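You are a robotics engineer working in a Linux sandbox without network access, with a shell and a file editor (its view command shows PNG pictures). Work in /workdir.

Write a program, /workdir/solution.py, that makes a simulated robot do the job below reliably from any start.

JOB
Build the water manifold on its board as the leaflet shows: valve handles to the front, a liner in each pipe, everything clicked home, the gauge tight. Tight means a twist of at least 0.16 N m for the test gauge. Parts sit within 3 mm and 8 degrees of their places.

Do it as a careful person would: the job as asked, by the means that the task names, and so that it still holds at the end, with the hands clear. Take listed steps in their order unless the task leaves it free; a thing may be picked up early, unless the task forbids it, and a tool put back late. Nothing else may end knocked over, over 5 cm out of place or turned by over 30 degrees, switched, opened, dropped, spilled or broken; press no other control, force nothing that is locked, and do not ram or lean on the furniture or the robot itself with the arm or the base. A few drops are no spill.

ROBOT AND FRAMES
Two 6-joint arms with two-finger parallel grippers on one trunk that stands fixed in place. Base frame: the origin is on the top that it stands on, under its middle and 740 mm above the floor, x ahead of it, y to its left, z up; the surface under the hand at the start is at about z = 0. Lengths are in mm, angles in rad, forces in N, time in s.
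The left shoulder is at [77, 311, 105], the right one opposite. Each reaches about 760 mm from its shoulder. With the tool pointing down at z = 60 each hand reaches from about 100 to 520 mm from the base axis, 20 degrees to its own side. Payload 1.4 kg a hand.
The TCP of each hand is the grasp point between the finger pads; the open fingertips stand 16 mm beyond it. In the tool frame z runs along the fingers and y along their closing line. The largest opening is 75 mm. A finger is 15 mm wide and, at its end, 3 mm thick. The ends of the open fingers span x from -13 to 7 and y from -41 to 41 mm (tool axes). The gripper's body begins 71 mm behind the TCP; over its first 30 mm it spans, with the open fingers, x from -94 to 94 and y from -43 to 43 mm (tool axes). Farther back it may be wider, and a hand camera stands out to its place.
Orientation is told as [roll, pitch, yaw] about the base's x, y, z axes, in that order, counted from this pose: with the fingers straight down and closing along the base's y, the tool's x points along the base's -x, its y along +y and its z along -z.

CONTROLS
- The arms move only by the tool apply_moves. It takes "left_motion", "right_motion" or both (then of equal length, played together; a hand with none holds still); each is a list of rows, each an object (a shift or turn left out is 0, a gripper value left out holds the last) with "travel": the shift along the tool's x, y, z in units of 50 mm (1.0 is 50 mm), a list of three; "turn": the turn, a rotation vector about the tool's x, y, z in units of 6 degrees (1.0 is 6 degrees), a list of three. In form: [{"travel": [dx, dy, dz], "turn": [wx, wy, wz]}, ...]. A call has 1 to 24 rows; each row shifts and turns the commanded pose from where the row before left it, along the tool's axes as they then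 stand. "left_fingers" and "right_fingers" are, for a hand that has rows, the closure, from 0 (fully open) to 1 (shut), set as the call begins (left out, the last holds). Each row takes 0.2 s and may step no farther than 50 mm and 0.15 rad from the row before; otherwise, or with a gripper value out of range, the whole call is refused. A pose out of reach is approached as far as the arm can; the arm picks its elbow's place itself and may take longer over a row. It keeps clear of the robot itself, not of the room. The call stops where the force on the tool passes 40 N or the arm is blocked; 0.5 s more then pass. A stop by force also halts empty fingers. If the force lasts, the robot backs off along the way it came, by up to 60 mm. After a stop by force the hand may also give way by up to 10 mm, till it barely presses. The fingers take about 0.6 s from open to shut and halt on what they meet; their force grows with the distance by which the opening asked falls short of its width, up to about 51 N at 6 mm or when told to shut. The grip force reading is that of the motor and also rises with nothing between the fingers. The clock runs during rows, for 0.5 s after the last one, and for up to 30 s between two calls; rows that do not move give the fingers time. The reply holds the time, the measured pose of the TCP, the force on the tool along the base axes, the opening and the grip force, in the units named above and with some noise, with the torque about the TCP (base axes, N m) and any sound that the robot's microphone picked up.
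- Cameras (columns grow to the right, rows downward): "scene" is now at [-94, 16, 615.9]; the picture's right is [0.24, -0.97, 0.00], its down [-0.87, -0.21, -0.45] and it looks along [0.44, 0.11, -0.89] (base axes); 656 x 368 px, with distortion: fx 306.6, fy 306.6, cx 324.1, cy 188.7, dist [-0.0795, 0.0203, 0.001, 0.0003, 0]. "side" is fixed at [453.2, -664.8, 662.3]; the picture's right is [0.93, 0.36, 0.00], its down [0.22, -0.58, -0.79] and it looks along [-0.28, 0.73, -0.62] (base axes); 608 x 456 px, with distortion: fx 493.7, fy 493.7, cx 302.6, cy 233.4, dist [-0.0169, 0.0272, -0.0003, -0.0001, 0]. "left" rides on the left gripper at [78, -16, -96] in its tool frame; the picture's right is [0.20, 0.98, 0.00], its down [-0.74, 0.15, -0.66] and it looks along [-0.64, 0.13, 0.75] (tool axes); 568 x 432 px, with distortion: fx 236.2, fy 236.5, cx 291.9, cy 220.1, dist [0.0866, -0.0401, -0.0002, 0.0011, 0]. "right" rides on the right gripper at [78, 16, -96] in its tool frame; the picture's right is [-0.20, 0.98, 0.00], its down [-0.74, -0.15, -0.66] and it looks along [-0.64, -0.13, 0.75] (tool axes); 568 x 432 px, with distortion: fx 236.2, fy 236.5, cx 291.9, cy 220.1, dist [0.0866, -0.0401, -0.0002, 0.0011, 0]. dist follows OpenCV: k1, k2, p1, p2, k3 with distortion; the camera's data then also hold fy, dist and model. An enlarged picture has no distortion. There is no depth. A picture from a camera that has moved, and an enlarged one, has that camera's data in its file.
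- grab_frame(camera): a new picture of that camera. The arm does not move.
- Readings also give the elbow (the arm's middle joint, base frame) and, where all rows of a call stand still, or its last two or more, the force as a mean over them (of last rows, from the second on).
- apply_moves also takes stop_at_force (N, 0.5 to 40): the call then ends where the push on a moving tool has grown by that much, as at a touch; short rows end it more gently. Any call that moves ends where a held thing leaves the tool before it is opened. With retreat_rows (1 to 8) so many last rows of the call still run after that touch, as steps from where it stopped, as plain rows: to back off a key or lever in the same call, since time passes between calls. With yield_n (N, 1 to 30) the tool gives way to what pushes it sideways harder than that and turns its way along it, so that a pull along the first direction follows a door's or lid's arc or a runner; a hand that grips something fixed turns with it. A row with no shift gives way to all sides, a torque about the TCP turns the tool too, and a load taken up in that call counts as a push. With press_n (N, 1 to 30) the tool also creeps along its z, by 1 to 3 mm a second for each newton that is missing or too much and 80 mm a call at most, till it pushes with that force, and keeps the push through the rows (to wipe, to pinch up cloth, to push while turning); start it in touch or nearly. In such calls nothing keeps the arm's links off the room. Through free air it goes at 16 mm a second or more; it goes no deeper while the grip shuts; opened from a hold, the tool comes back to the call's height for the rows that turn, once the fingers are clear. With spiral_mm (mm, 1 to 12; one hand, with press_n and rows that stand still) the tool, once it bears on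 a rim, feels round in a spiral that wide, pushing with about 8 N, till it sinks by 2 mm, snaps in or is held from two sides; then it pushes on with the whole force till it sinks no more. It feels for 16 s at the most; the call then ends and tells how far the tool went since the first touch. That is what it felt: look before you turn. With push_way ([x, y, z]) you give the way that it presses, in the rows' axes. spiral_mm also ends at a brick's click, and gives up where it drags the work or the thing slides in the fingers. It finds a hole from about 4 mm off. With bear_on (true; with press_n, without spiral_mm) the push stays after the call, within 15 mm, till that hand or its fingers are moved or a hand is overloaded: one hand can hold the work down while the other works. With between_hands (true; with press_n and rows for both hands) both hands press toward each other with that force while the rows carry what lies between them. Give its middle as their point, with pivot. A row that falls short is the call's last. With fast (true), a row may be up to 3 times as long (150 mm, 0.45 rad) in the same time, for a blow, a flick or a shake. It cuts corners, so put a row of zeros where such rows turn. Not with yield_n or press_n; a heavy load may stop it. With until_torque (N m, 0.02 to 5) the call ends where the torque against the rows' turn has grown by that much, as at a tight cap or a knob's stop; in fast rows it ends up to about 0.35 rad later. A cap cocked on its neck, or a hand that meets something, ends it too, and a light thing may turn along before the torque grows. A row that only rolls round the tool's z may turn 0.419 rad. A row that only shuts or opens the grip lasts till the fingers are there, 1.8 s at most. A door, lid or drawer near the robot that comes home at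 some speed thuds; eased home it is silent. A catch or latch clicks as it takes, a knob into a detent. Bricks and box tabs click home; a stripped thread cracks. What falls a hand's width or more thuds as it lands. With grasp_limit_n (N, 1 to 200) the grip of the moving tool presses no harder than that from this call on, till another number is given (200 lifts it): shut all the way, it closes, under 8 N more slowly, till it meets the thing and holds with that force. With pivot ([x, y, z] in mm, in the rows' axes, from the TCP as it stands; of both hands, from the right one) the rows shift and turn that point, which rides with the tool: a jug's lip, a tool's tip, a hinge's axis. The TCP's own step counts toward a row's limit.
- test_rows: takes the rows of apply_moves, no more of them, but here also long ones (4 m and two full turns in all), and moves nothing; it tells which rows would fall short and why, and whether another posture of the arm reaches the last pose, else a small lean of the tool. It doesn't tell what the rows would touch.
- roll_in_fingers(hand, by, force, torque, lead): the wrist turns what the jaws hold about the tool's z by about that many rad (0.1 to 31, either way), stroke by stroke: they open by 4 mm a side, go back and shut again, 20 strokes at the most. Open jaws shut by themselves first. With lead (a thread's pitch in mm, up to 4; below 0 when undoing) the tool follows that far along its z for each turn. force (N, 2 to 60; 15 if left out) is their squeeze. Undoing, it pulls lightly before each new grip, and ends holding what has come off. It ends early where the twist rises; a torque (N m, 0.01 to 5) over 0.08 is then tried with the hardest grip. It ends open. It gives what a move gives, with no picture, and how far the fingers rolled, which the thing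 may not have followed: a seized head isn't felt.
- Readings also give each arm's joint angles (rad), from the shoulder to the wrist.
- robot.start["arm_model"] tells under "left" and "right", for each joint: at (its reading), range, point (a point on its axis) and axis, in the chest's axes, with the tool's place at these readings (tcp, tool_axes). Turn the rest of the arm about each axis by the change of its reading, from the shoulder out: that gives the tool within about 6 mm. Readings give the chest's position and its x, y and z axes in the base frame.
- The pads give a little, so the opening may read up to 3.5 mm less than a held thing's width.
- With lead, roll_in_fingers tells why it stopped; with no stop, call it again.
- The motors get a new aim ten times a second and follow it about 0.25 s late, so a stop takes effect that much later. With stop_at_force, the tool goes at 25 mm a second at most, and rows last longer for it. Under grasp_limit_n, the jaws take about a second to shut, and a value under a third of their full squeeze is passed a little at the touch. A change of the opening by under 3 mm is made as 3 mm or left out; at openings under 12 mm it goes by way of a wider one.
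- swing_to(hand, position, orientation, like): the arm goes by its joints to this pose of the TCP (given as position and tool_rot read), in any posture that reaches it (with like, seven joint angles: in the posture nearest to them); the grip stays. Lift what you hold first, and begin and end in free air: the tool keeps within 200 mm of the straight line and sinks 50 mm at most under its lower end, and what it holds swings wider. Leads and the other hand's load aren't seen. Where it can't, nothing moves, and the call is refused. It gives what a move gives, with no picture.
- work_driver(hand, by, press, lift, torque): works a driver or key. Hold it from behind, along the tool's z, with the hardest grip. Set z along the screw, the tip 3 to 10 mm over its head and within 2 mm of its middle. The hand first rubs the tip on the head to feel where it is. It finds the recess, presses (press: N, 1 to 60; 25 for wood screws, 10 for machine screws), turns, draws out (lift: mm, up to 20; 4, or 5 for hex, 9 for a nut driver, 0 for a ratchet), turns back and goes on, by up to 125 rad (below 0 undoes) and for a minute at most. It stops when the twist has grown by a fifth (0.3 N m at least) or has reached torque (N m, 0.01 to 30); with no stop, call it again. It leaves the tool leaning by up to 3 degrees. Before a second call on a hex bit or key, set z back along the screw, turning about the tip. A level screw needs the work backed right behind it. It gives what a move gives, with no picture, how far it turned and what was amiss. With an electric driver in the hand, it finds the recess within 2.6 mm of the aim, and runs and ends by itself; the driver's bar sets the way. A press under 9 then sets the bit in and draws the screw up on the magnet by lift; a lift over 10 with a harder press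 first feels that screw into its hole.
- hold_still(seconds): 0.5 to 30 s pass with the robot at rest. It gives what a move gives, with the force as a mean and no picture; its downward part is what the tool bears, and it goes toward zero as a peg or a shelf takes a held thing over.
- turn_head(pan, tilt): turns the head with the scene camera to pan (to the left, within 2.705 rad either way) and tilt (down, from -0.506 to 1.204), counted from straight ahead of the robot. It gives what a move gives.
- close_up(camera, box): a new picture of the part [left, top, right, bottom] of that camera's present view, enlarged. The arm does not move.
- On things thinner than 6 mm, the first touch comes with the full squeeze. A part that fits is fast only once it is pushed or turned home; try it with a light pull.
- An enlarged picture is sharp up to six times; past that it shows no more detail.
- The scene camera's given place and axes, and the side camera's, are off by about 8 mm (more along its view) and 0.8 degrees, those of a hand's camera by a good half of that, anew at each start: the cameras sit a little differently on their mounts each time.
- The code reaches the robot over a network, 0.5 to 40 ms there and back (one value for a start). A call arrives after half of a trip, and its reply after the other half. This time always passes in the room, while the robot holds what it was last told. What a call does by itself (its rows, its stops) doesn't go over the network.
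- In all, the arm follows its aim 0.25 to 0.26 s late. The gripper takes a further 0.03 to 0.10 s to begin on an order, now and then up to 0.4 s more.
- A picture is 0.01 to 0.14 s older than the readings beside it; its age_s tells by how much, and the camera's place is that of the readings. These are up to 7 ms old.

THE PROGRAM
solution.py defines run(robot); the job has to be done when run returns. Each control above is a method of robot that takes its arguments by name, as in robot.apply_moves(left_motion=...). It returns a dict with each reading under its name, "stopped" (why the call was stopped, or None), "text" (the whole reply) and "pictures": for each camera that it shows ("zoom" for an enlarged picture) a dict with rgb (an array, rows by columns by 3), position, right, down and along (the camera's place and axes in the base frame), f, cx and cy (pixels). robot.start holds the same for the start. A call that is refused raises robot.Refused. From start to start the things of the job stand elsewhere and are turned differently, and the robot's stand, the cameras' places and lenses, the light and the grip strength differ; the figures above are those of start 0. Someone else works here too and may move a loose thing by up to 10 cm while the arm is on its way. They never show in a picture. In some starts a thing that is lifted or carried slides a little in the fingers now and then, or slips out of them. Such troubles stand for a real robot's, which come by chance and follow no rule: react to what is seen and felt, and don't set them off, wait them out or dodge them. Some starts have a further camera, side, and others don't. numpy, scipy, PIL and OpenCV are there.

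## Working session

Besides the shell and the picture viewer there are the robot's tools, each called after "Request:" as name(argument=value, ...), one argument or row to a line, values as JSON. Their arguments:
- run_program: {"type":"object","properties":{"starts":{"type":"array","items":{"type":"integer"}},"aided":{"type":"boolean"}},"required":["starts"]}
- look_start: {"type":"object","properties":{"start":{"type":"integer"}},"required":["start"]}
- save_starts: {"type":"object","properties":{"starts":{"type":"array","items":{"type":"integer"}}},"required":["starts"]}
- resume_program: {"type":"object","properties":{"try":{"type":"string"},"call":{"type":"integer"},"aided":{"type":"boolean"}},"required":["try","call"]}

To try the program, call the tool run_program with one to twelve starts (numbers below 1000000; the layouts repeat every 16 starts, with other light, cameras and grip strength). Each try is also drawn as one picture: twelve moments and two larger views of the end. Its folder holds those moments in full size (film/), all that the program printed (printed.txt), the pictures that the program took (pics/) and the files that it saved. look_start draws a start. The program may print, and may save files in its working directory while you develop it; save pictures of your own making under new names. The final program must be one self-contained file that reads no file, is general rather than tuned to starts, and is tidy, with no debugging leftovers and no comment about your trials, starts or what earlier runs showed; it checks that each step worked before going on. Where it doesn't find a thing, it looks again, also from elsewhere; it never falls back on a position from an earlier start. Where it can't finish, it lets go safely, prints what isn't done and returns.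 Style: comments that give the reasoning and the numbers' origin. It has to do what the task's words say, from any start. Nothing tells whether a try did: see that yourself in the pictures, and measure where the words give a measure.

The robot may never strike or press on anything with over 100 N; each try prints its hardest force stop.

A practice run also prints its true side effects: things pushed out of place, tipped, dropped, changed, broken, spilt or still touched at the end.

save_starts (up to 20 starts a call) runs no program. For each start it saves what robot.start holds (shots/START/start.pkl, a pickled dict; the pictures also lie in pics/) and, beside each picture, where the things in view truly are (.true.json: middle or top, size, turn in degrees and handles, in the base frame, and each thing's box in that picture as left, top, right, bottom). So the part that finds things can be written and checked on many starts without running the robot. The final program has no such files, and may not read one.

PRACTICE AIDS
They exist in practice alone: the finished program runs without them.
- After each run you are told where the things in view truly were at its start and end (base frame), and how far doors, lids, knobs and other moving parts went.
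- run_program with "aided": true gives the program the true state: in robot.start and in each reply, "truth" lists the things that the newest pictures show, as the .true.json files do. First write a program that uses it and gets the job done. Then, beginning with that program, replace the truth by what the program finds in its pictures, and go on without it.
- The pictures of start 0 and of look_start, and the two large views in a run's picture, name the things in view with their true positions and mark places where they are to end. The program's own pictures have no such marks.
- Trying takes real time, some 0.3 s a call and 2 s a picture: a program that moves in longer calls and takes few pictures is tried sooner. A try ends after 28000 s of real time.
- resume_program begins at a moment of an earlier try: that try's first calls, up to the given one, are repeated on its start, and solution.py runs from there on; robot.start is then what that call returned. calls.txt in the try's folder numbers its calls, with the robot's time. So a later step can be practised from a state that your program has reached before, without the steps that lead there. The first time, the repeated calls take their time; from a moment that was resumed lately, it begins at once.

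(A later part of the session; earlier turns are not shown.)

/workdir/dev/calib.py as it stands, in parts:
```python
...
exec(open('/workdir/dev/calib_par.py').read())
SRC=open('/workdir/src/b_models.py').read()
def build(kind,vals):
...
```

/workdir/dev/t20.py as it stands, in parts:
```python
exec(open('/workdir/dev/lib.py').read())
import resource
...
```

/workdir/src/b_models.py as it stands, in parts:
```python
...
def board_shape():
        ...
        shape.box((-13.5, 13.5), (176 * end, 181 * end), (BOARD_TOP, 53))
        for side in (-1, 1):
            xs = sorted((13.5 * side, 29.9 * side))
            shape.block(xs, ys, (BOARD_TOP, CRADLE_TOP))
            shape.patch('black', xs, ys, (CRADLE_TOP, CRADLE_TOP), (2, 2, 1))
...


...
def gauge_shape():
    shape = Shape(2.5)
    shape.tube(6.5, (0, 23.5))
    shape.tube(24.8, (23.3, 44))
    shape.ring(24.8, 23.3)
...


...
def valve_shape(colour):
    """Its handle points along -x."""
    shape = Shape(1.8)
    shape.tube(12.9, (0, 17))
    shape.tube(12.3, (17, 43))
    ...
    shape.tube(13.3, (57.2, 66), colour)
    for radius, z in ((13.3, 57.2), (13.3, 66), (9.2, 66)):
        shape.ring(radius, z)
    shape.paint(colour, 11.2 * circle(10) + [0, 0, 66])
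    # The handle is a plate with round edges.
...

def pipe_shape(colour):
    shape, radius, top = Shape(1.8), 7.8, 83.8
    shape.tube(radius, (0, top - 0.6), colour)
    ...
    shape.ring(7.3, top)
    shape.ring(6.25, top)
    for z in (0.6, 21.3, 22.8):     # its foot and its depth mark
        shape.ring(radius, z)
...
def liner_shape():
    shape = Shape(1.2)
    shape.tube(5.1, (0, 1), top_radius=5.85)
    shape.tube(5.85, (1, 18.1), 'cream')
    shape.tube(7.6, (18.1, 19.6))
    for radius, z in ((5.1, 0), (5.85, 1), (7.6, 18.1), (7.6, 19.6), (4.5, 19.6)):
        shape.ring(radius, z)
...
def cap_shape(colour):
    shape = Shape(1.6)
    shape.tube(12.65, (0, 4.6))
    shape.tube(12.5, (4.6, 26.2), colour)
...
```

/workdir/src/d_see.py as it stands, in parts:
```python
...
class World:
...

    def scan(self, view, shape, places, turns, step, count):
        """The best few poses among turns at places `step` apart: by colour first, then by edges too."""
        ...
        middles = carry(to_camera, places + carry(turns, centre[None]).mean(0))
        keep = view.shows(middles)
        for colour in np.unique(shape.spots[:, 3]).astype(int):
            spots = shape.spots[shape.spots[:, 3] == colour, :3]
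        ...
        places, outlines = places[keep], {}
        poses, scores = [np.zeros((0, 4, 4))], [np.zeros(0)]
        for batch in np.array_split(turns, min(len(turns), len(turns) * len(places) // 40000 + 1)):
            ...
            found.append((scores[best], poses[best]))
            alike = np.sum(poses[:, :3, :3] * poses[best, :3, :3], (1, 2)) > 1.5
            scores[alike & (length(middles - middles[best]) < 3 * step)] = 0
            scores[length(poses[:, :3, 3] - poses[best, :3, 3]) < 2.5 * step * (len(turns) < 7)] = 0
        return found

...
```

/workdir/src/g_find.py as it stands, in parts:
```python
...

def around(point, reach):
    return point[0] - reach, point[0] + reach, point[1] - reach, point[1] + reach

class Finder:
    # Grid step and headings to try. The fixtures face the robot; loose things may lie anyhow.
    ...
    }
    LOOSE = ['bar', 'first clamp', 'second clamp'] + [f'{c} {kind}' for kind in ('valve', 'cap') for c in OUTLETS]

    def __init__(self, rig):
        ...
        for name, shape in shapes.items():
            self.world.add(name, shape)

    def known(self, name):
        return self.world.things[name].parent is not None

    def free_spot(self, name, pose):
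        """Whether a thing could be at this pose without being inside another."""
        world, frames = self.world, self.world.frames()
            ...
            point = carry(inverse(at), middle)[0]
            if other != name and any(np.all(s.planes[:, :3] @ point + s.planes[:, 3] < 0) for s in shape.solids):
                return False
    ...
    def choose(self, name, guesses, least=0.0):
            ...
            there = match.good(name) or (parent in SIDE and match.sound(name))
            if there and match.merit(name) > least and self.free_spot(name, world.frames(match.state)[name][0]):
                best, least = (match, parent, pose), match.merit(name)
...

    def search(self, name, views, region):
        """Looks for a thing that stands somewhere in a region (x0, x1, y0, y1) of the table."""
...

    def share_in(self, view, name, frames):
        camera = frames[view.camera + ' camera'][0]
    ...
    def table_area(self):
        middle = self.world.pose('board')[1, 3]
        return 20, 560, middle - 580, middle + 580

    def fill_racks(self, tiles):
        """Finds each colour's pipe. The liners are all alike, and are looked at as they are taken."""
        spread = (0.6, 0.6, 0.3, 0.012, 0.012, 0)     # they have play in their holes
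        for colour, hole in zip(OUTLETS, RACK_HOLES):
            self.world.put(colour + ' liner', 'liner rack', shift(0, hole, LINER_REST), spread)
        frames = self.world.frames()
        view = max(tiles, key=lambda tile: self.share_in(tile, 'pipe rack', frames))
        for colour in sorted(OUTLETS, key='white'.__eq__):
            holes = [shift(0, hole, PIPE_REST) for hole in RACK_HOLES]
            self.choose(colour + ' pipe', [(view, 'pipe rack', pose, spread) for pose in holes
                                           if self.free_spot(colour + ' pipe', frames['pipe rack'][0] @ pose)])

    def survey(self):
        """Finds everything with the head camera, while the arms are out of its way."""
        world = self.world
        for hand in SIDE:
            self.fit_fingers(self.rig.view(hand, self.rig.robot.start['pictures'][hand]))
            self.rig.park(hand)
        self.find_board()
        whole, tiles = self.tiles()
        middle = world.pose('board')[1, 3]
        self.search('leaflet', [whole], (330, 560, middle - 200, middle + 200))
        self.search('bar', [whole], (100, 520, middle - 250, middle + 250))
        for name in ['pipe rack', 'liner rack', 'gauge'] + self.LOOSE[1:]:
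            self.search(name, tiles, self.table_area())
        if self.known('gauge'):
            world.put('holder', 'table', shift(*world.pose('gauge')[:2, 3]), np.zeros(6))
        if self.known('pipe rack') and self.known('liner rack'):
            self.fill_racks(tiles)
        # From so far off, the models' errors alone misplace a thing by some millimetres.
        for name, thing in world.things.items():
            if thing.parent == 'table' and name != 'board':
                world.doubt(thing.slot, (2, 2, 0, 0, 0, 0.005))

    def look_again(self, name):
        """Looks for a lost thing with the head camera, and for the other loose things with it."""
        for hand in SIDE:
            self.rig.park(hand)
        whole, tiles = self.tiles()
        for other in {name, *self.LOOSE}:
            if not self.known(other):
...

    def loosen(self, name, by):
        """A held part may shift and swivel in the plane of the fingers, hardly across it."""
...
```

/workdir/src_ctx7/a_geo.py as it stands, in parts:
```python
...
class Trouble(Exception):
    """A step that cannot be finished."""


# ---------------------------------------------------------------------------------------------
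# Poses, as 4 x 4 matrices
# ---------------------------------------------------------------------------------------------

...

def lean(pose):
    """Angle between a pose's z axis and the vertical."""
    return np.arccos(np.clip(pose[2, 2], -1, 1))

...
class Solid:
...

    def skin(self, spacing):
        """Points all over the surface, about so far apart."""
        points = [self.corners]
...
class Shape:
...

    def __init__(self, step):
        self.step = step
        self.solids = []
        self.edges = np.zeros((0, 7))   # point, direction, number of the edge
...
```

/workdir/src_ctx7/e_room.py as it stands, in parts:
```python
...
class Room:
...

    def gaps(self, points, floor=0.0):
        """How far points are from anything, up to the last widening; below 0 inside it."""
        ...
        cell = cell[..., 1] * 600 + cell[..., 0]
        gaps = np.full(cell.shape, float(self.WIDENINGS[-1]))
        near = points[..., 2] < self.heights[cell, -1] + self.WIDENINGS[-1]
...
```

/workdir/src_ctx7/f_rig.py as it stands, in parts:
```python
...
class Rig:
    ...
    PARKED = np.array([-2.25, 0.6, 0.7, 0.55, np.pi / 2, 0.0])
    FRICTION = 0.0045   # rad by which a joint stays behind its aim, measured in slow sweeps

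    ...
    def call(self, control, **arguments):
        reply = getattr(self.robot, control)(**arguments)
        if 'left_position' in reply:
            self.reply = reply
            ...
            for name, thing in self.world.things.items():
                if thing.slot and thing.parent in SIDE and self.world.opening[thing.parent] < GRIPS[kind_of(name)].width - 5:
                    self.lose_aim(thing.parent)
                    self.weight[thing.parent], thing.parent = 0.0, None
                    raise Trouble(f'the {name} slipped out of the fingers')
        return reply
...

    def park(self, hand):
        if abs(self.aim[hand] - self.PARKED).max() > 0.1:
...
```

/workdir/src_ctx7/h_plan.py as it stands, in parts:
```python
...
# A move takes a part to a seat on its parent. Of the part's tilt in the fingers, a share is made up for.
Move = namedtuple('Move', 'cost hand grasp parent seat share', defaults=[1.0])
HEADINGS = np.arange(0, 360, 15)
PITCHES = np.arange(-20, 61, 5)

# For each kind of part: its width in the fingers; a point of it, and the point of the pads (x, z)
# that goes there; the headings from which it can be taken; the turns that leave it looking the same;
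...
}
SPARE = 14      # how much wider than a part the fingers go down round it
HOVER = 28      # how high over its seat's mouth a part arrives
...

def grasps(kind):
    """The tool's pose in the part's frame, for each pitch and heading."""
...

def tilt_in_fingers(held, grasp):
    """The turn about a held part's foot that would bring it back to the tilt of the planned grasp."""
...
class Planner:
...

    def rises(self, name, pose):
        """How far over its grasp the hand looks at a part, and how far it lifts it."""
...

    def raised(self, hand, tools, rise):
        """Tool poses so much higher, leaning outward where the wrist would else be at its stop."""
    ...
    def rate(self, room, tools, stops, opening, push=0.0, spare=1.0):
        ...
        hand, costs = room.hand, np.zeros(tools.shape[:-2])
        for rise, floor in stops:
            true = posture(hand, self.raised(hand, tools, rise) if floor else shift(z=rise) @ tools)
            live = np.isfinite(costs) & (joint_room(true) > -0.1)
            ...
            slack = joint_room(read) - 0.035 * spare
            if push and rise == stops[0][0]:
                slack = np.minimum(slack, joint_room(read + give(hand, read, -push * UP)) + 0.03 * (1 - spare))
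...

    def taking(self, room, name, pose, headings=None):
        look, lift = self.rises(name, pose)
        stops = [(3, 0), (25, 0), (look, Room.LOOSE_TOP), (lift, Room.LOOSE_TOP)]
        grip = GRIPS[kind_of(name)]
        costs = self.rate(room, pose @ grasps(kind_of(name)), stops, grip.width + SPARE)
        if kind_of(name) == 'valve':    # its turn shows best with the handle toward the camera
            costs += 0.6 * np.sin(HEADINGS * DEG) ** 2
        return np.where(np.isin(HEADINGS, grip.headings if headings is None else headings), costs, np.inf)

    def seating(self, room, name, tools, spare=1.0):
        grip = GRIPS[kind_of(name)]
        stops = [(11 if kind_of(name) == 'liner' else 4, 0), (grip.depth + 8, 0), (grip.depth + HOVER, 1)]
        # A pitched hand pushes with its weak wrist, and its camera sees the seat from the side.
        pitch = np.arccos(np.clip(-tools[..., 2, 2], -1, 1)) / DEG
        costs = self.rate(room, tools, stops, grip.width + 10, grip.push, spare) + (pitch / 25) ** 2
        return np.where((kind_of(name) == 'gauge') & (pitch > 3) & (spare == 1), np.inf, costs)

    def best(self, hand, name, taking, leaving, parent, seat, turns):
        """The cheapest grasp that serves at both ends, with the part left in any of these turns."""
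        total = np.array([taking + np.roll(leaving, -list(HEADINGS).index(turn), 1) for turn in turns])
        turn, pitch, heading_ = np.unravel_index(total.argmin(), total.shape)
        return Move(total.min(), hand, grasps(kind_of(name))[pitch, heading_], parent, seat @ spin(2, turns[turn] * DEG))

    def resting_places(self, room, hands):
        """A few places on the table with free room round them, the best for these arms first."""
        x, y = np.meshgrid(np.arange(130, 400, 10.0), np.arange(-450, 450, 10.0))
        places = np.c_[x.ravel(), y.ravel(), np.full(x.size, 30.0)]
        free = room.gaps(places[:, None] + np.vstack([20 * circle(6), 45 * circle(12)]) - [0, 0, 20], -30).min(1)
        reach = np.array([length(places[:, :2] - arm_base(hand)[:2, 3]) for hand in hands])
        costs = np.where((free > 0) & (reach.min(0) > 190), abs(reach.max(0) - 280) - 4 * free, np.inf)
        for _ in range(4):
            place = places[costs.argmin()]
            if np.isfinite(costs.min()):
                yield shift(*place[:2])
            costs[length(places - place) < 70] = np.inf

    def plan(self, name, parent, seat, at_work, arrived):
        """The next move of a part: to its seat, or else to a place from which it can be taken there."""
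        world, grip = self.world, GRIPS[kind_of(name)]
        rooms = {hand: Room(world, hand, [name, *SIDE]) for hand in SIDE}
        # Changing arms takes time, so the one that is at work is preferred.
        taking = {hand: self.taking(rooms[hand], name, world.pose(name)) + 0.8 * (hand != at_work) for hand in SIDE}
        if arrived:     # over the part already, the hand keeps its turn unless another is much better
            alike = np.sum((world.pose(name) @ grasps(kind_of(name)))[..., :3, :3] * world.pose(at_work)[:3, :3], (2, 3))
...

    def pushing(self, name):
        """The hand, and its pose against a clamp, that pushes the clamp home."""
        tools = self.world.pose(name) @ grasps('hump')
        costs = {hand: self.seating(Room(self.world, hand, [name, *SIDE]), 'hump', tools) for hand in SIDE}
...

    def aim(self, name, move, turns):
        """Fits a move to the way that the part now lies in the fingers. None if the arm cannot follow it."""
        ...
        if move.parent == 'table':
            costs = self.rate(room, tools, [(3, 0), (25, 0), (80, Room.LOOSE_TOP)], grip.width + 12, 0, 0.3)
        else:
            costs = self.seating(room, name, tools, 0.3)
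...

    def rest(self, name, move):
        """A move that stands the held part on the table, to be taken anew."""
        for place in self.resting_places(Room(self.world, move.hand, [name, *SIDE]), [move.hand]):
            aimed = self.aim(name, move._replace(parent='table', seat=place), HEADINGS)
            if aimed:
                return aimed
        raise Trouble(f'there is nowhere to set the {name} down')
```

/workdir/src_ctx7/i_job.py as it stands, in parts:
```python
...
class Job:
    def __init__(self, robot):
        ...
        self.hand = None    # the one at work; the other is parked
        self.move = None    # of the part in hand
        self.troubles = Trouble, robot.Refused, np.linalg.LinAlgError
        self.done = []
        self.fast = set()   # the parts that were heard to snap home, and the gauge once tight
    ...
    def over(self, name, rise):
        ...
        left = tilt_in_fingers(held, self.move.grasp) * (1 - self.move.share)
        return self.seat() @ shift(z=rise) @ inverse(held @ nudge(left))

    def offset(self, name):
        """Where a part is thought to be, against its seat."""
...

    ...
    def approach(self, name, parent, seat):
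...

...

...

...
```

View /workdir/view/m.png

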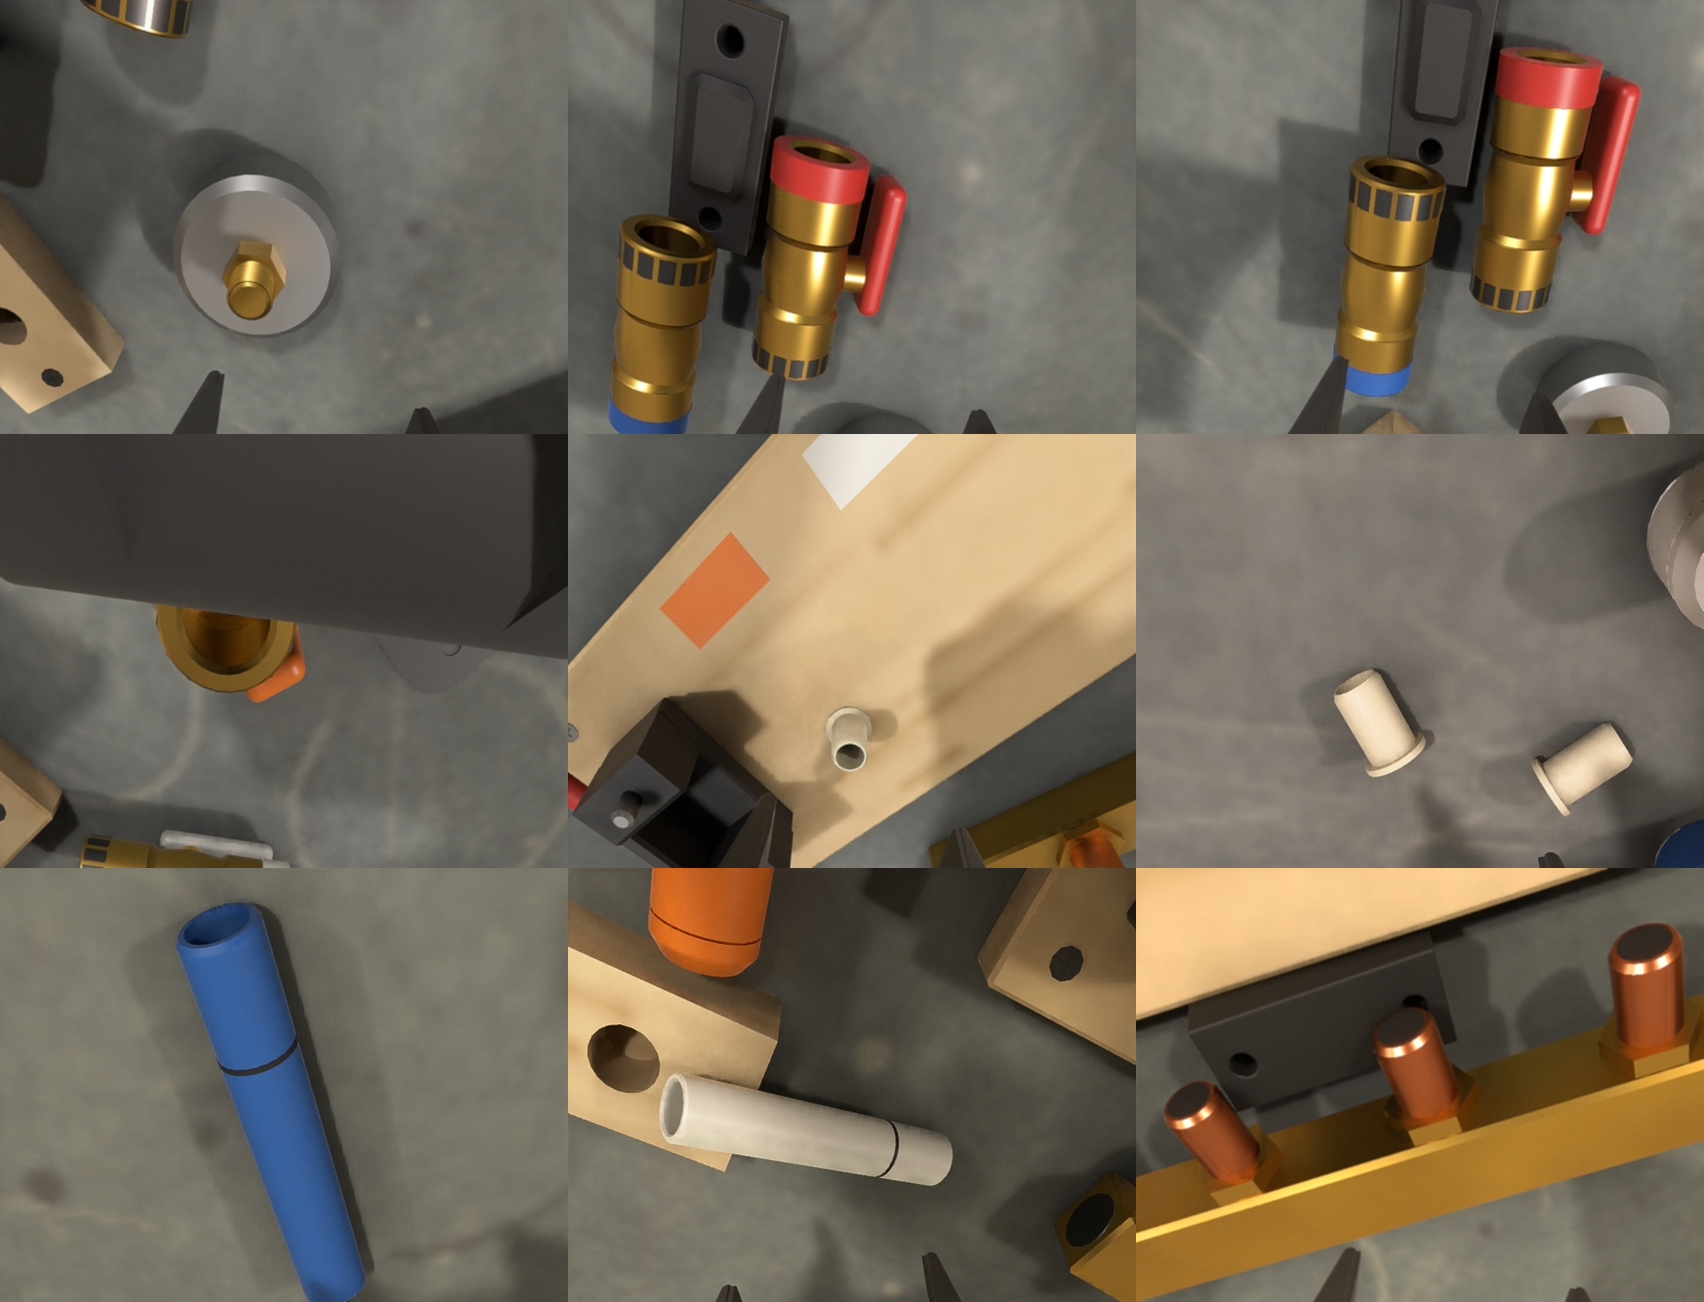

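```bash
cd /workdir && cat > /tmp/e4.py <<'EOF'
import sys; sys.path.insert(0,'/workdir/dev')
from ed import *
# ---- geometry and models
f='src/a_geo.py'
sub(f,'''def lean(pose):
    """Angle between a pose's z axis and the vertical."""
    return np.arccos(np.clip(pose[2, 2], -1, 1))''','''def lean(pose):
    """Angle between a pose's z axis and the vertical."""
    return np.arccos(np.clip(pose[..., 2, 2], -1, 1))''')
sub(f,'''    def __init__(self, step):
        self.step = step
''','''    def __init__(self, step, is_round=False):
        self.step, self.is_round = step, is_round
''')
sub(f,'''    def skin(self, spacing):
        if spacing not in self.skins:''','''    def grounded(self, turns):
        """The poses with these turns in which the shape touches the table, its middle over the origin."""
        poses = turns.copy()
        poses[..., :3, 3] = 0
        poses[..., :2, 3] = -carry(poses, self.middle()[None])[..., 0, :2]
        poses[..., 2, 3] = -carry(poses, self.corners())[..., 2].min(-1)
        return poses

    def skin(self, spacing):
        if spacing not in self.skins:''')
f='src/b_models.py'
sub(f,'''    for side in (-1, 1):
        shape.ring(3.1, 12.5, (PIN_X * side, 0))
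''','''    shape.patch('black', (-30, 30), (-12, 12), (0, 0), (6, 3, 1))
    for side in (-1, 1):
        shape.patch('black', (-30, 30), (12 * side, 12 * side), (0, 12), (5, 1, 1))
        for z in (0, 12.5):
            shape.ring(3.1, z, (PIN_X * side, 0))
''')
sub(f,'''    shape = Shape(2.5)
    shape.tube(6.5, (0, 23.5))
''','''    shape = Shape(2.5, True)
    shape.tube(6.5, (0, 23.5), 'brass')
    shape.ring(6.3, 0)
    shape.paint('brass', 3 * circle(5))
''')
sub(f,"    shape = Shape(1.8)\n    shape.tube(12.9, (0, 17))","    shape = Shape(1.8, True)\n    shape.tube(12.9, (0, 17))")
sub(f,"    for radius, z in ((13.3, 57.2), (13.3, 66), (9.2, 66)):\n        shape.ring(radius, z)\n","    for radius, z in ((9.2, 0), (12.9, 0.3), (13.3, 57.2), (13.3, 66), (9.2, 66)):\n        shape.ring(radius, z)\n    shape.paint('brass', 11 * circle(8))\n")
sub(f,"shape, radius, top = Shape(1.8), 7.8, 83.8","shape, radius, top = Shape(1.8, True), 7.8, 83.8")
sub(f,"    shape.ring(6.25, top)\n","    for z in (0, top):\n        shape.ring(6.25, z)\n")
sub(f,"    shape = Shape(1.2)\n","    shape = Shape(1.2, True)\n")
sub(f,"((5.1, 0), (5.85, 1),","((4.5, 0), (5.1, 0), (5.85, 1),")
sub(f,"    shape = Shape(1.6)\n","    shape = Shape(1.6, True)\n")
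# ---- seeing
f='src/d_see.py'
between(f,"        keep = view.shows(middles)\n        for colour","        poses, scores = [np.zeros((0, 4, 4))]",'''        keep = np.zeros(len(places), bool)
        for colour in np.unique(shape.spots[:, 3]).astype(int):
            spots = shape.spots[shape.spots[:, 3] == colour, :3]
            if len(spots) > 0.2 * len(shape.spots):
                reach = (np.median(length(spots - centre)) + step) * view.focal[0] / middles[:, 2]
                keep |= view.colour_distance(colour, view.pixels(middles)) < reach
        places, outlines = places[keep & view.shows(middles)], {}
''')
between(f,"            alike = np.sum(poses[:, :3, :3] * poses[best","        return found",'''            along_x, _, along_z = np.sum(poses[:, :3, :3] * poses[best, :3, :3], 1).T
            scores[(along_z > 0.75) & (shape.is_round | (along_x > 0.25)) & (length(middles - middles[best]) < 3 * step)] = 0
''')
sub(f,'''    def scan(self, view''','''    def observe_height(self, name, point, height):
        """Takes in that this point of a thing lies so high."""
        row = (twist_map(shift(*-point)) @ self.frames()[name][1])[2]
        gain = self.cover @ row / (row @ self.cover @ row + 0.7 ** 2)
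        self.state, self.cover = self.state + gain * (height - point[2]), self.cover - np.outer(gain, row @ self.cover)

    def scan(self, view''')
f='src/e_room.py'
between(f,"    def gaps(self, points","        gaps = np.full(cell.shape",'''    def cells(self, points):
        cell = np.clip(np.rint((points[..., :2] - self.CORNER) / self.CELL).astype(int), 0, [599, 999])
        return cell[..., 1] * 600 + cell[..., 0]

    def tops(self, points):
        return self.heights[self.cells(points), 0]

    def gaps(self, points, floor=0.0):
        """How far points are from anything, up to the last widening; below 0 inside it."""
        cell = self.cells(points)
''')
# ---- rig
f='src/f_rig.py'
sub(f,'''    FRICTION =''','''    AHEAD = np.array([0.0, 0.3, 0.9, 1.4, np.pi / 2, 0.0])      # which frees the view of the shoulder's side
    FRICTION =''')
sub(f,'''                if thing.slot and thing.parent in SIDE and self.world.opening[thing.parent] < GRIPS[kind_of(name)].width - 5:
''','''                if thing.slot and thing.parent in SIDE and (
                        self.world.opening[thing.parent] < 6 or 'left the tool' in (reply['stopped'] or '')):
''')
between(f,"    def park(self, hand):","            else:",'''    def park(self, hand, stance=PARKED):
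        if abs(self.aim[hand] - stance).max() > 0.1:
            if 'board' in self.world.frames():
                self.travel(hand, self.world.true_posture(hand, stance))
''')
# ---- finder
f='src/g_find.py'
sub(f,'''    LOOSE = [''','''    # For a part that may have fallen: the step in heading, the tilts, and the turns about its own axis.
    TILTS = (0, 25, 50, 70, 90, 110, 135, 165, 180)
    FALLS = {
        'bar': (4, (0, 90), (0, 180)), 'clamp': (15, (0, 25, 90, 165), (0, 90)), 'valve': (20, TILTS, (0, 90, 180, 270)),
        'gauge': (24, TILTS, (0,)), 'cap': (24, TILTS, (0,)), 'pipe': (10, TILTS[:6], (0,)), 'liner': (24, TILTS, (0,)),
    }
    LOOSE = [''')
sub(f,'''            self.world.add(name, shape)
''','''            self.world.add(name, shape)
        self.astray = set()     # the parts that may lie anyhow
        self.stands = {name: [(parent, seat)] for name, parent, seat in steps()}    # what they may have dropped into
        self.empty = []         # places at which a close look did not find them
''')
sub(f,'''    def free_spot(self, name, pose):
        """Whether a thing could be at this pose without being inside another."""''','''    def free_spot(self, name, pose, parent=None):
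        """Whether a thing could be at this pose without being inside another than its parent."""''')
sub(f,"if other != name and any(np.all(","if other not in (name, parent) and any(np.all(")
sub(f,"self.free_spot(name, world.frames(match.state)[name][0]):","self.free_spot(name, world.frames(match.state)[name][0], parent):")
between(f,"    def search(self, name, views, region):","    def share_in(",'''    def candidates(self, name, views, places, turns, count):
        """The views and poses that score best for a thing."""
        self.world.things[name].parent = None
        found = [(score, view, pose) for view in views
                 for score, pose in self.world.scan(view, self.world.things[name].shape, places, turns,
                                                    self.GRIDS[kind_of(name)][0], count + 1)
                 if self.free_spot(name, pose)]
        found.sort(key=lambda entry: -entry[0])
        return [(view, pose) for score, view, pose in found[:count] if score > 0.75 * found[0][0]]

    def search(self, name, views, region):
        """Looks for a thing that stands upright somewhere in a region of the table."""
        step, yaws = self.GRIDS[kind_of(name)]
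        places = grid(region, step) + GAUGE_REST * (name == 'gauge') * UP
        # The place is left wide open, so that it does not pull on the camera's errors.
        spread = (4 * step, 4 * step, 0.1, 0.002, 0.002, (yaws[1] - yaws[0]) * DEG if len(yaws) > 1 else 0)
        return self.choose(name, [(view, 'table', pose, spread) for view, pose
                                  in self.candidates(name, views, places, spin(2, np.array(yaws) * DEG), 4)])

    def search_fallen(self, name, views, region, least):
        """Looks for a part that lies anyhow on anything low, or has dropped into its rack or its seat."""
        world, shape = self.world, self.world.things[name].shape
        pace, tilts, rolls = self.FALLS[kind_of(name)]
        turns = []
        for tilt in tilts:
            n = int(360 / pace * (np.sin(tilt * DEG) if shape.is_round else 1)) + 1
            turns += [spin(2, np.arange(n) * 2 * np.pi / n) @ spin(1, tilt * DEG) @ spin(2, roll * DEG) for roll in rolls]
        places = grid(region, self.GRIDS[kind_of(name)][0])
        places[:, 2] = Room(world, 'left', [name, *SIDE]).tops(places)
        keep = places[:, 2] < 60
        frames, eye = world.frames(), world.pose(views[0].camera + ' camera')
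        for other, screen, at, _ in world.screens(frames, views[0].camera):
            if other in ('leaflet', *SIDE):
                keep &= ~screen.hides((inverse(at) @ eye)[:3, 3], carry(inverse(at), places + 15 * UP), -5)
        for other, place in self.empty:
            keep &= (other != name) | (length(places[:, :2] - place) > 30) | (views[0].camera != 'scene')
        spread = (7, 7, 7, 0.2, 0.2 - 0.15 * (name == 'bar'), 0.2 * (len(rolls) > 1))
        guesses = [(view, 'table', pose, spread) for view, pose
                   in self.candidates(name, views, places[keep], shape.grounded(np.concatenate(turns)), 10)]
        for parent, pose in self.stands[name]:
            place = (frames[parent][0] @ pose)[:2, 3]
            if views[0].camera != 'scene' or all(other != name or length(place - at) > 10 for other, at in self.empty):
                guesses += [(view, parent, pose @ shift(z=2), (0.7, 0.7, 3, 0.02, 0.02, 0.3 * (kind_of(name) == 'valve')))
                            for view in views]
        return self.choose(name, guesses, least)

    def inspect(self, view, name, place):
        """Makes out how a part lies near a place: in a hand's whole view, then in an enlarged picture."""
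        world = self.world
        self.astray.add(name)
        if self.search_fallen(name, [view], around(place, 130), 1.2):
            middle = carry(world.pose(name), world.things[name].shape.middle()[None])[0]
            if self.search_fallen(name, [self.close_up(view.camera, name, 18)], around(middle, 24), 1.4):
                if world.things[name].parent == 'table':
                    # One picture gives its distance poorly, but it has to touch what it lies on.
                    points = carry(world.pose(name), world.things[name].shape.skin(5))
                    tops = Room(world, 'left', [name, *SIDE]).tops(points)
                    lowest = np.argmin(points[:, 2] - tops)
                    if abs(points[lowest, 2] - tops[lowest]) < 6:
                        world.observe_height(name, points[lowest], tops[lowest])
                return True
        self.empty.append((name, place[:2]))
        return False

''')
sub(f,'''def around(point, reach):''','''def grid(region, step):
    """Points on the table in a region (x0, x1, y0, y1)."""
    x, y = np.meshgrid(np.arange(*region[:2], step), np.arange(*region[2:], step))
    return np.c_[x.ravel(), y.ravel(), np.zeros(x.size)]


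def around(point, reach):''')
sub(f,"return 20, 560, middle - 580, middle + 580","return 20, 590, middle - 580, middle + 580")
between(f,"    def fill_racks(self, tiles):","    def loosen(",'''    def fill_racks(self, tiles):
        """Finds each colour's pipe. The liners are all alike, and are looked at as they are taken."""
        spread = (0.6, 0.6, 0.3, 0.012, 0.012, 0)     # they have play in their holes
        for colour, hole in zip(OUTLETS, RACK_HOLES):
            self.world.put(colour + ' liner', 'liner rack', shift(0, hole, LINER_REST), spread)
        frames = self.world.frames()
        view = max(tiles, key=lambda tile: self.share_in(tile, 'pipe rack', frames))
        for colour in sorted(OUTLETS, key='white'.__eq__):
            holes = [shift(0, hole, PIPE_REST) for hole in RACK_HOLES]
            self.choose(colour + ' pipe', [(view, 'pipe rack', pose, spread) for pose in holes
                                           if self.free_spot(colour + ' pipe', frames['pipe rack'][0] @ pose)])

    def outlooks(self):
        """The head camera's pictures with the arms parked, and then with the arms elsewhere."""
        for stance in (Rig.PARKED, Rig.AHEAD):
            for hand in SIDE:
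                self.rig.park(hand, stance)
            yield self.tiles()

    def survey(self):
        """Finds everything with the head camera."""
        world = self.world
        for hand in SIDE:
            self.fit_fingers(self.rig.view(hand, self.rig.robot.start['pictures'][hand]))
            self.rig.park(hand)
        self.find_board()
        middle = world.pose('board')[1, 3]
        large = {'leaflet': (330, 560, middle - 200, middle + 200), 'bar': (100, 520, middle - 250, middle + 250)}
        missing = [*large, 'pipe rack', 'liner rack', 'gauge'] + self.LOOSE[1:]
        for whole, tiles in self.outlooks():
            missing = [name for name in missing
                       if not self.search(name, [whole] if name in large else tiles, large.get(name, self.table_area()))]
            if self.known('pipe rack') and self.known('liner rack') and not all(self.known(c + ' pipe') for c in OUTLETS):
                self.fill_racks(tiles)
            if not missing:
                break
        for hand in SIDE:
            self.rig.park(hand)
        if self.known('gauge'):
            # The holder, which the gauge all but hides, takes over its place and the doubt about it.
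            gauge, holder = world.things['gauge'], world.things['holder']
            holder.parent, holder.pose = 'table', gauge.pose @ shift(z=-GAUGE_REST)
            holder.slot, gauge.slot = gauge.slot, holder.slot
            world.put('gauge', 'holder', shift(z=GAUGE_REST), (0.6, 0.6, 0.3, 0.005, 0.005, 0))
        for name, thing in world.things.items():
            if thing.parent == 'table' and name != 'board':
                # From so far off, the models' errors alone misplace a thing by some millimetres.
                world.doubt(thing.slot, (2, 2, 0, 0, 0, 0.005))
            elif thing.parent in RACKS:
                self.stands[name].append((thing.parent, thing.pose))

    def look_again(self, name):
        """Looks for a lost part with the head camera."""
        self.astray.add(name)
        for whole, tiles in self.outlooks():
            if self.search_fallen(name, [whole] if name == 'bar' else tiles, self.table_area(), 1.2):
                break
        for hand in SIDE:
            self.rig.park(hand)

    def spot(self, hand, name):
        """Takes a close look at a part before it is picked up, and at what stands next to it."""
        world, rack = self.world, self.world.things[name].parent
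        view, place = self.rig.view(hand), carry(world.pose(name), world.things[name].shape.middle()[None])[0]
        loose = [other for other in self.in_sight(view, name)
                 if other in self.LOOSE and world.things[other].parent == 'table' and other not in self.astray]
        for other in loose:
            world.doubt(world.things[other].slot, (1, 1, 0, 0, 0, 0.1 * (kind_of(other) == 'valve')))
        sound = self.settle(view, self.in_sight(view, name))
        if rack in RACKS and name not in sound:
            world.doubt(world.things[rack].slot, (3, 6, 0, 0, 0, 0.02))
            sound += self.settle(view, [other for other in self.in_sight(view, name) if rack in (other, world.things[other].parent)])
        for other in loose:
            was = world.pose(other)
            # A neighbour matters only where the fingers could meet it, and may be too hidden to be found.
            if other == name or (other not in sound and length(was[:3, 3] - place) < 110 and world.fit(view, [other]).shown[other] > 0.5):
                if not any(self.search(other, [view], around(was[:2, 3], reach)) for reach in (25, 130)) and other != name:
                    world.put(other, 'table', was, (3, 3, 0, 0, 0, 0.1))
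        if name not in self.astray and (self.known(name) if name in loose else name in sound):
            return True
        return self.inspect(view, name, place)

''')
sub(f,'''class Finder:''','''RACKS = ('pipe rack', 'liner rack', 'holder')


class Finder:''')
# ---- planner
f='src/h_plan.py'
sub(f,"'cost hand grasp parent seat share', defaults=[1.0])","'cost hand grasp width parent seat share', defaults=[1.0])")
sub(f,"PITCHES = np.arange(-20, 61, 5)\n","PITCHES = np.arange(-20, 61, 5)\nALL_PITCHES = np.arange(-180, 180, 5)\n")
sub(f,'''SPARE = 14 ''','''# Further grips, with the fingertips, for parts that have fallen over: width, point, pad and headings.
RIGHTING_GRIPS = {
    'bar': [(15.4, (0, STUB_Y['blue'], 43), (0, 10.5), (0, 180))],
    'clamp': [(24, (0, 0, 6), (0, 10.5), (0, 180)), (59.6, (0, 0, 7), (0, 10), (90, 270))],
    'gauge': [(50, (0, 0, 31), (0, 8), HEADINGS)],
    'valve': [(26, (0, 0, z), (0, 8), (0, 180)) for z in (12, 52)] + [(38, (-6, 0, 50), (0, 9), (75, 90, 105, 255, 270, 285))],
    'pipe': [(15.6, (0, 0, z), (1, 10.5), HEADINGS) for z in (42, 66)],
    'liner': [(11.7, (0, 0, 8), (0, 10.5), HEADINGS)],
    'cap': [(25, (0, 0, 15), (0, 8), HEADINGS)],
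}
SPARE = 14 ''')
between(f,"def grasps(kind):","def tilt_in_fingers",'''def grasps(grip, pitches=PITCHES):
    """The tool's pose in the part's frame, for each pitch and heading."""
    return (shift(*grip.point) @ spin(2, HEADINGS * DEG) @ spin(1, np.pi - pitches[:, None] * DEG)
            @ shift(-grip.pad[0], 0, -grip.pad[1]))


def only(headings):
    """The cost that rules out all other headings."""
    return np.where(np.isin(HEADINGS, headings), 0, np.inf)


''')
between(f,"    def rises(self, name, pose):","    def raised(",'''    def rises(self, name, pose, tools):
        """How far over its grasp the hand looks at a part, and how far it lifts it."""
        heights = carry(pose, self.world.things[name].shape.corners())[:, 2]
        look = max(Room.LOOSE_TOP, heights.max()) + 31 - tools[..., 2, 3]     # the fingertips stay 15 mm over it
        return look, (100 if kind_of(name) == 'pipe' else 80) - heights.min()

''')
sub(f,"        for rise, floor in stops:\n","        for i, (rise, floor) in enumerate(stops):\n")
sub(f,"if push and rise == stops[0][0]:","if push and i == 0:")
between(f,"    def taking(self","    def seating(",'''    def taking(self, room, name, pose, grip, pitches=PITCHES):
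        tools = pose @ grasps(grip, pitches)
        look, lift = self.rises(name, pose, tools)
        costs = self.rate(room, tools, [(3, 0), (25, 0), (look, Room.LOOSE_TOP), (lift, Room.LOOSE_TOP)], grip.width + SPARE)
        if kind_of(name) == 'valve':    # its turn shows best with the handle toward the camera
            costs += 0.6 * np.sin(HEADINGS * DEG) ** 2
        # The open fingers go straight down past the part, so their closing line has to be about level.
        slant = abs(tools[..., 2, 1])
        return costs + only(grip.headings) + np.where(slant < 0.35, 10 * slant ** 2, np.inf)

''')
between(f,"        pitch = np.arccos(np.clip(-tools","    def best(",'''        pitch = 180 - lean(tools) / DEG
        costs = self.rate(room, tools, stops, grip.width + 10, grip.push, spare) + (pitch / 25) ** 2
        if kind_of(name) == 'gauge' and spare == 1:     # the hand has to turn it upright there
            costs += np.select([pitch < 3, pitch < 16], [0, 3], np.inf)
        return costs

''')
between(f,"        total = np.array([taking","    def pushing(",'''        grip = GRIPS[kind_of(name)]
        total = np.array([taking + np.roll(leaving, -list(HEADINGS).index(turn), 1) for turn in turns])
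        turn, pitch, heading_ = np.unravel_index(total.argmin(), total.shape)
        return Move(total.min(), hand, grasps(grip)[pitch, heading_], grip.width, parent, seat @ spin(2, turns[turn] * DEG))

    def resting_places(self, room, hands):
        """A few places on the table with free room round them, the best for these arms first."""
        places = grid((120, 400, -500, 500), 10)
        free = room.gaps(places[:, None] + np.vstack([20 * circle(6), 40 * circle(12)]) + 10 * UP, -30).min(1)
        reach = np.array([length(places[:, :2] - arm_base(hand)[:2, 3]) for hand in hands])
        costs = np.where((free > 0) & (reach.min(0) > 215), abs(reach.max(0) - 300) - 4 * free, np.inf)
        for _ in range(5):
            place = places[costs.argmin()]
            if np.isfinite(costs.min()):
                yield shift(*place)
            costs[length(places - place) < 50] = np.inf

    def relays(self, rooms, name, taking, seating, parent, seat):
        """Moves to a place on the table from which the part can be taken to its seat."""
        grip = GRIPS[kind_of(name)]
        for place in self.resting_places(rooms['left'], SIDE):
            # The part will not stand quite where it was meant to, so the way on must allow for that.
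            there = {hand: [self.taking(rooms[hand], name, place @ shift(*aside), grip._replace(headings=HEADINGS))
                            for aside in 7 * circle(3)] for hand in SIDE}
            there = {hand: np.max(costs, 0) for hand, costs in there.items()}
            for turn in HEADINGS[::2] if len(grip.alike) < 3 else (0,):
                onward = min(self.best(hand, name, np.roll(there[hand], -list(HEADINGS).index(turn), 1) + only(grip.headings),
                                       seating[hand], parent, seat, grip.alike).cost for hand in SIDE)
                for hand in SIDE:
                    move = self.best(hand, name, taking[hand], there[hand], 'table', place,
                                     (turn,) if len(grip.alike) < 3 else grip.alike)
                    yield move._replace(cost=move.cost + onward + DETOUR)

    def rightings(self, rooms, name, bias):
        """Moves that take a fallen part as nearly from its top end as the table lets the hand."""
        main = GRIPS[kind_of(name)]
        for grip in [main] + [Grip(*spare, *main[4:]) for spare in RIGHTING_GRIPS[kind_of(name)]]:
            choice = grasps(grip, ALL_PITCHES)
            for hand in SIDE:
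                costs = self.taking(rooms[hand], name, self.world.pose(name), grip, ALL_PITCHES)
                costs += bias(hand, choice) + abs(ALL_PITCHES[:, None]) / 6
                yield Move(costs.min(), hand, choice.reshape(-1, 4, 4)[costs.argmin()], grip.width, 'table', None)

    def looks(self, rooms, name):
        """Moves that only bring a hand over a part."""
        pose = self.world.pose(name)
        tools = shift(*carry(pose, self.world.things[name].shape.middle()[None])[0]) @ grasps(GRIPS['hump'])
        for hand in SIDE:
            costs = self.rate(rooms[hand], tools, [(self.rises(name, pose, tools)[0], Room.LOOSE_TOP)], 40) + abs(PITCHES[:, None]) / 30
            yield Move(costs.min(), hand, inverse(pose) @ tools.reshape(-1, 4, 4)[costs.argmin()], 40 - SPARE, 'table', None)

    def plan(self, name, parent, seat, at_work, arrived):
        """The next move of a part: to its seat, or else to a place from which it can be taken there."""
        world, grip, pose = self.world, GRIPS[kind_of(name)], self.world.pose(name)
        rooms = {hand: Room(world, hand, [name, *SIDE]) for hand in SIDE}

        def bias(hand, choice):
            """Changing arms takes time; a hand over the part keeps its turn unless another is much better."""
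            unlike = np.minimum(3 - np.sum((pose @ choice)[..., :3, :3] * world.pose(hand)[:3, :3], (2, 3)), 1)
            return arrived * unlike if hand == at_work else 0.8 + arrived

        def cheapest():
            return min(moves, key=lambda move: move.cost)

        taking = {hand: self.taking(rooms[hand], name, pose, grip) + bias(hand, grasps(grip)) for hand in SIDE}
        seating = {hand: self.seating(rooms[hand], name, world.pose(parent) @ seat @ grasps(grip)) for hand in SIDE}
        moves = [self.best(hand, name, taking[hand], seating[hand], parent, seat, grip.alike) for hand in SIDE]
        if cheapest().cost > DETOUR + 3 and any(np.isfinite(costs).any() for costs in taking.values()):
            moves += self.relays(rooms, name, taking, seating, parent, seat)
        if cheapest().cost == np.inf and world.things[name].parent != parent:
            # From afar a part's pose may be misjudged, so the hand first goes to look.
            moves += self.rightings(rooms, name, bias) if arrived else self.looks(rooms, name)
        if cheapest().cost == np.inf:
            raise Trouble(f'no grasp takes the {name} to its place')
        return cheapest()

''')
sub(f,"grasps('hump')","grasps(GRIPS['hump'])",0)
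sub(f,"""            costs = self.rate(room, tools, [(3, 0), (25, 0), (80, Room.LOOSE_TOP)], grip.width + 12, 0, 0.3)
""","""            costs = self.setting_down(room, tools, move)
""")
sub(f,'''    def aim(self, name, move, turns):''','''    def setting_down(self, room, tools, move, spare=0.3):
        return self.rate(room, tools, [(3, 0), (25, 0), (85, Room.LOOSE_TOP)], move.width + 12, 0, spare)

    def aim(self, name, move, turns):''')
between(f,"    def rest(self, name, move):",None,'''    def rest(self, name, move):
        """A move that sets the held part on the table, as upright as the hand can, to be taken anew."""
        world, shape = self.world, self.world.things[name].shape
        room, held = Room(world, move.hand, [name, *SIDE]), inverse(world.pose(move.hand)) @ world.pose(name)
        turns = spin(2, HEADINGS * DEG) @ spin(1, np.pi - np.arange(-70, 71, 2.5)[:, None] * DEG) @ held
        places = [*self.resting_places(room, [move.hand]), shift(*carry(world.pose(name), shape.middle()[None])[0, :2])]
        seats = (np.array(places)[:, None, None] @ shape.grounded(turns)).reshape(-1, 4, 4)
        seats = seats[room.gaps(carry(seats, shape.skin(16)) + 6 * UP).min(1) > 4]
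        tools = seats @ inverse(held)
        costs = self.setting_down(room, tools, move, 1) + lean(seats) / (3 * DEG) + ((180 - lean(tools) / DEG) / 50) ** 2
        # Should it tip over, its top end had best not point away from the arm, which cannot lean inward.
        costs += 3 * np.maximum(0, np.sum(seats[:, :3, 2] * unit(seats[:, :3, 3] - arm_base(move.hand)[:3, 3]) * [1, 1, 0], 1))
        if not np.isfinite(costs).any():
            raise Trouble(f'there is nowhere to set the {name} down')
        return move._replace(parent='table', seat=seats[costs.argmin()], share=1.0)
''')
# ---- job
f='src/i_job.py'
sub(f,"        return self.seat() @ shift(z=rise) @ inverse(held @ nudge(left))","        return self.world.pose(self.move.parent) @ shift(z=rise) @ self.move.seat @ inverse(held @ nudge(left))")
sub(f,"        return as_six(inverse(self.seat()) @ self.world.pose(name))","""        pose = inverse(self.world.pose(self.move.parent)) @ self.world.pose(name)
        return np.r_[pose[:3, 3] - self.move.seat[:3, 3], as_six(inverse(self.move.seat) @ pose)[3:]]""")
sub(f,"        for _ in range(6):\n            if not self.finder.known","        for _ in range(8):\n            if not self.finder.known")
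sub(f,"self.planner.rises(name, pose)[0])","self.planner.rises(name, pose, pose @ move.grasp)[0])")
sub(f,"rig.travel(move.hand, posture(move.hand, above), GRIPS[kind_of(name)].width + SPARE)","rig.travel(move.hand, posture(move.hand, above), move.width + SPARE)")
sub(f,"        rig.steer(hand, above, 25)\n","        self.origin = world.things[name].parent, inverse(world.pose(world.things[name].parent)) @ pose\n        if abs(world.opening[hand] - self.move.width - SPARE) > 4:\n            rig.set_fingers(hand, self.move.width + SPARE)\n        rig.steer(hand, above, 25)\n")
sub(f,"        if not grip.width - 4 < rig.set_fingers(hand, 0) < grip.width + 2:\n","        if abs(rig.set_fingers(hand, 0) - self.move.width) > 3.8:\n            self.finder.astray.add(name)\n")
sub(f,"self.planner.rises(name, pose)[1]), 6","self.planner.rises(name, pose, tool)[1]), 6")
sub(f,"        self.move = None    # of the part in hand\n","        self.move = None    # of the part in hand\n        self.origin = None  # the parent and the pose from which that was taken\n")
sub(f,"rig.set_fingers(hand, GRIPS[kind].width + 12)","rig.set_fingers(hand, self.move.width + 12)")
sub(f,"tools = seat @ shift(z=2) @ grasps('gauge')[level]","tools = seat @ shift(z=2) @ grasps(GRIPS['gauge'])[level]")
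sub(f,"seat @ grasps('gauge')[level]))","seat @ grasps(GRIPS['gauge'])[level]))")
sub(f,"""        self.world.doubt(self.world.things[name].slot, (2, 2, 0, 0, 0, 0))
""","""        self.world.doubt(self.world.things[name].slot, (2, 2, 0, 0, 0, 0))
        if name not in self.finder.LOOSE:   # it stands on a narrow foot
            self.finder.astray.add(name)
""")
between(f,"        snaps = self.rig.snaps\n        if self.move.parent","        self.let_go(name)\n        return self.is_home",'''        snaps = self.rig.snaps
        carried = self.move.parent == 'table' or self.height(name) > GRIPS[kind].depth or length(self.offset(name)[:2]) > 8
        if carried:
            aimed = misses < 2 and self.move.seat is not None and self.planner.aim(name, self.move, GRIPS[kind].alike)
            self.move = aimed or self.planner.rest(name, self.move)
            if self.move.parent == 'table':
                self.set_down(name)
                return False
            self.bring(name, GRIPS[kind].depth)
            self.enter(name)
        if name == 'gauge':
            self.screw()
        else:
            self.lower(name)
            # A hand that leans far would push askew, so it first takes the part anew in its seat.
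            if kind in SNAPS and name not in self.fast and not (carried and lean(self.move.grasp) < 143 * DEG):
                self.rig.press(self.hand, self.over(name, 0), snaps)
            if self.rig.snaps > snaps:
                self.fast.add(name)
''')
sub(f,'''        if not load:
            rig.set_fingers(hand, max(world.opening[hand], GRIPS[kind_of(name)].width + SPARE))
''','''        if not load:
            rig.set_fingers(hand, max(world.opening[hand], self.move.width + SPARE))
''')
sub(f,'''    def fit(self, name, parent, seat):''','''    def mark_slip(self, name, parent, seat):
        """A part that has slipped is taken to be in its seat if it was over that, else where it came from."""
        over_seat = length((inverse(self.world.pose(parent) @ seat) @ self.world.pose(self.hand))[:2, 3]) < 20
        self.world.put(name, *((parent, seat) if over_seat else self.origin), (1, 1, 1, 0.02, 0.02, 0))
        self.finder.astray.add(name)

    def fit(self, name, parent, seat):''')
sub(f,"        for _ in range(10):\n            try:","        for _ in range(14):\n            try:")
sub(f,"""                misses = (misses + 1) * self.holds(name)
""","""                if isinstance(trouble, Slip):
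                    self.mark_slip(name, parent, seat)
                misses = (misses + 1) * self.holds(name)
""")
sub('src/f_rig.py',"raise Trouble(f'the {name} slipped out","raise Slip(f'the {name} slipped out")
sub('src/a_geo.py','''    """A step that cannot be finished."""
''','''    """A step that cannot be finished."""


class Slip(Trouble):
    """A part has left the fingers."""
''')
EOF
python3 /tmp/e4.py && ./mk.sh && python3 -m pyflakes solution.py 2>&1 | head; python3 - <<'EOF'
import pickle,sys
sys.path.insert(0,'/workdir/dev')
exec(open('/workdir/dev/lib.py').read())
L=load_log(rundir('031_start1')); print(repr(L[116][2]['stopped']), L[116][2]['left_gripper_width'], L[116][2]['left_position'], L[115][2]['left_position'],L[114][2]['left_position'])
EOF
```

```text
python3.13: No module named pyflakes
'stopped in row 4 (left hand): the held thing left the tool; the commanded pose is now the measured one' 0.0 [384.7, 574.3, 125.7] [384.9, 575.9, 74.5] [384.0, 575.2, 48.7]
```

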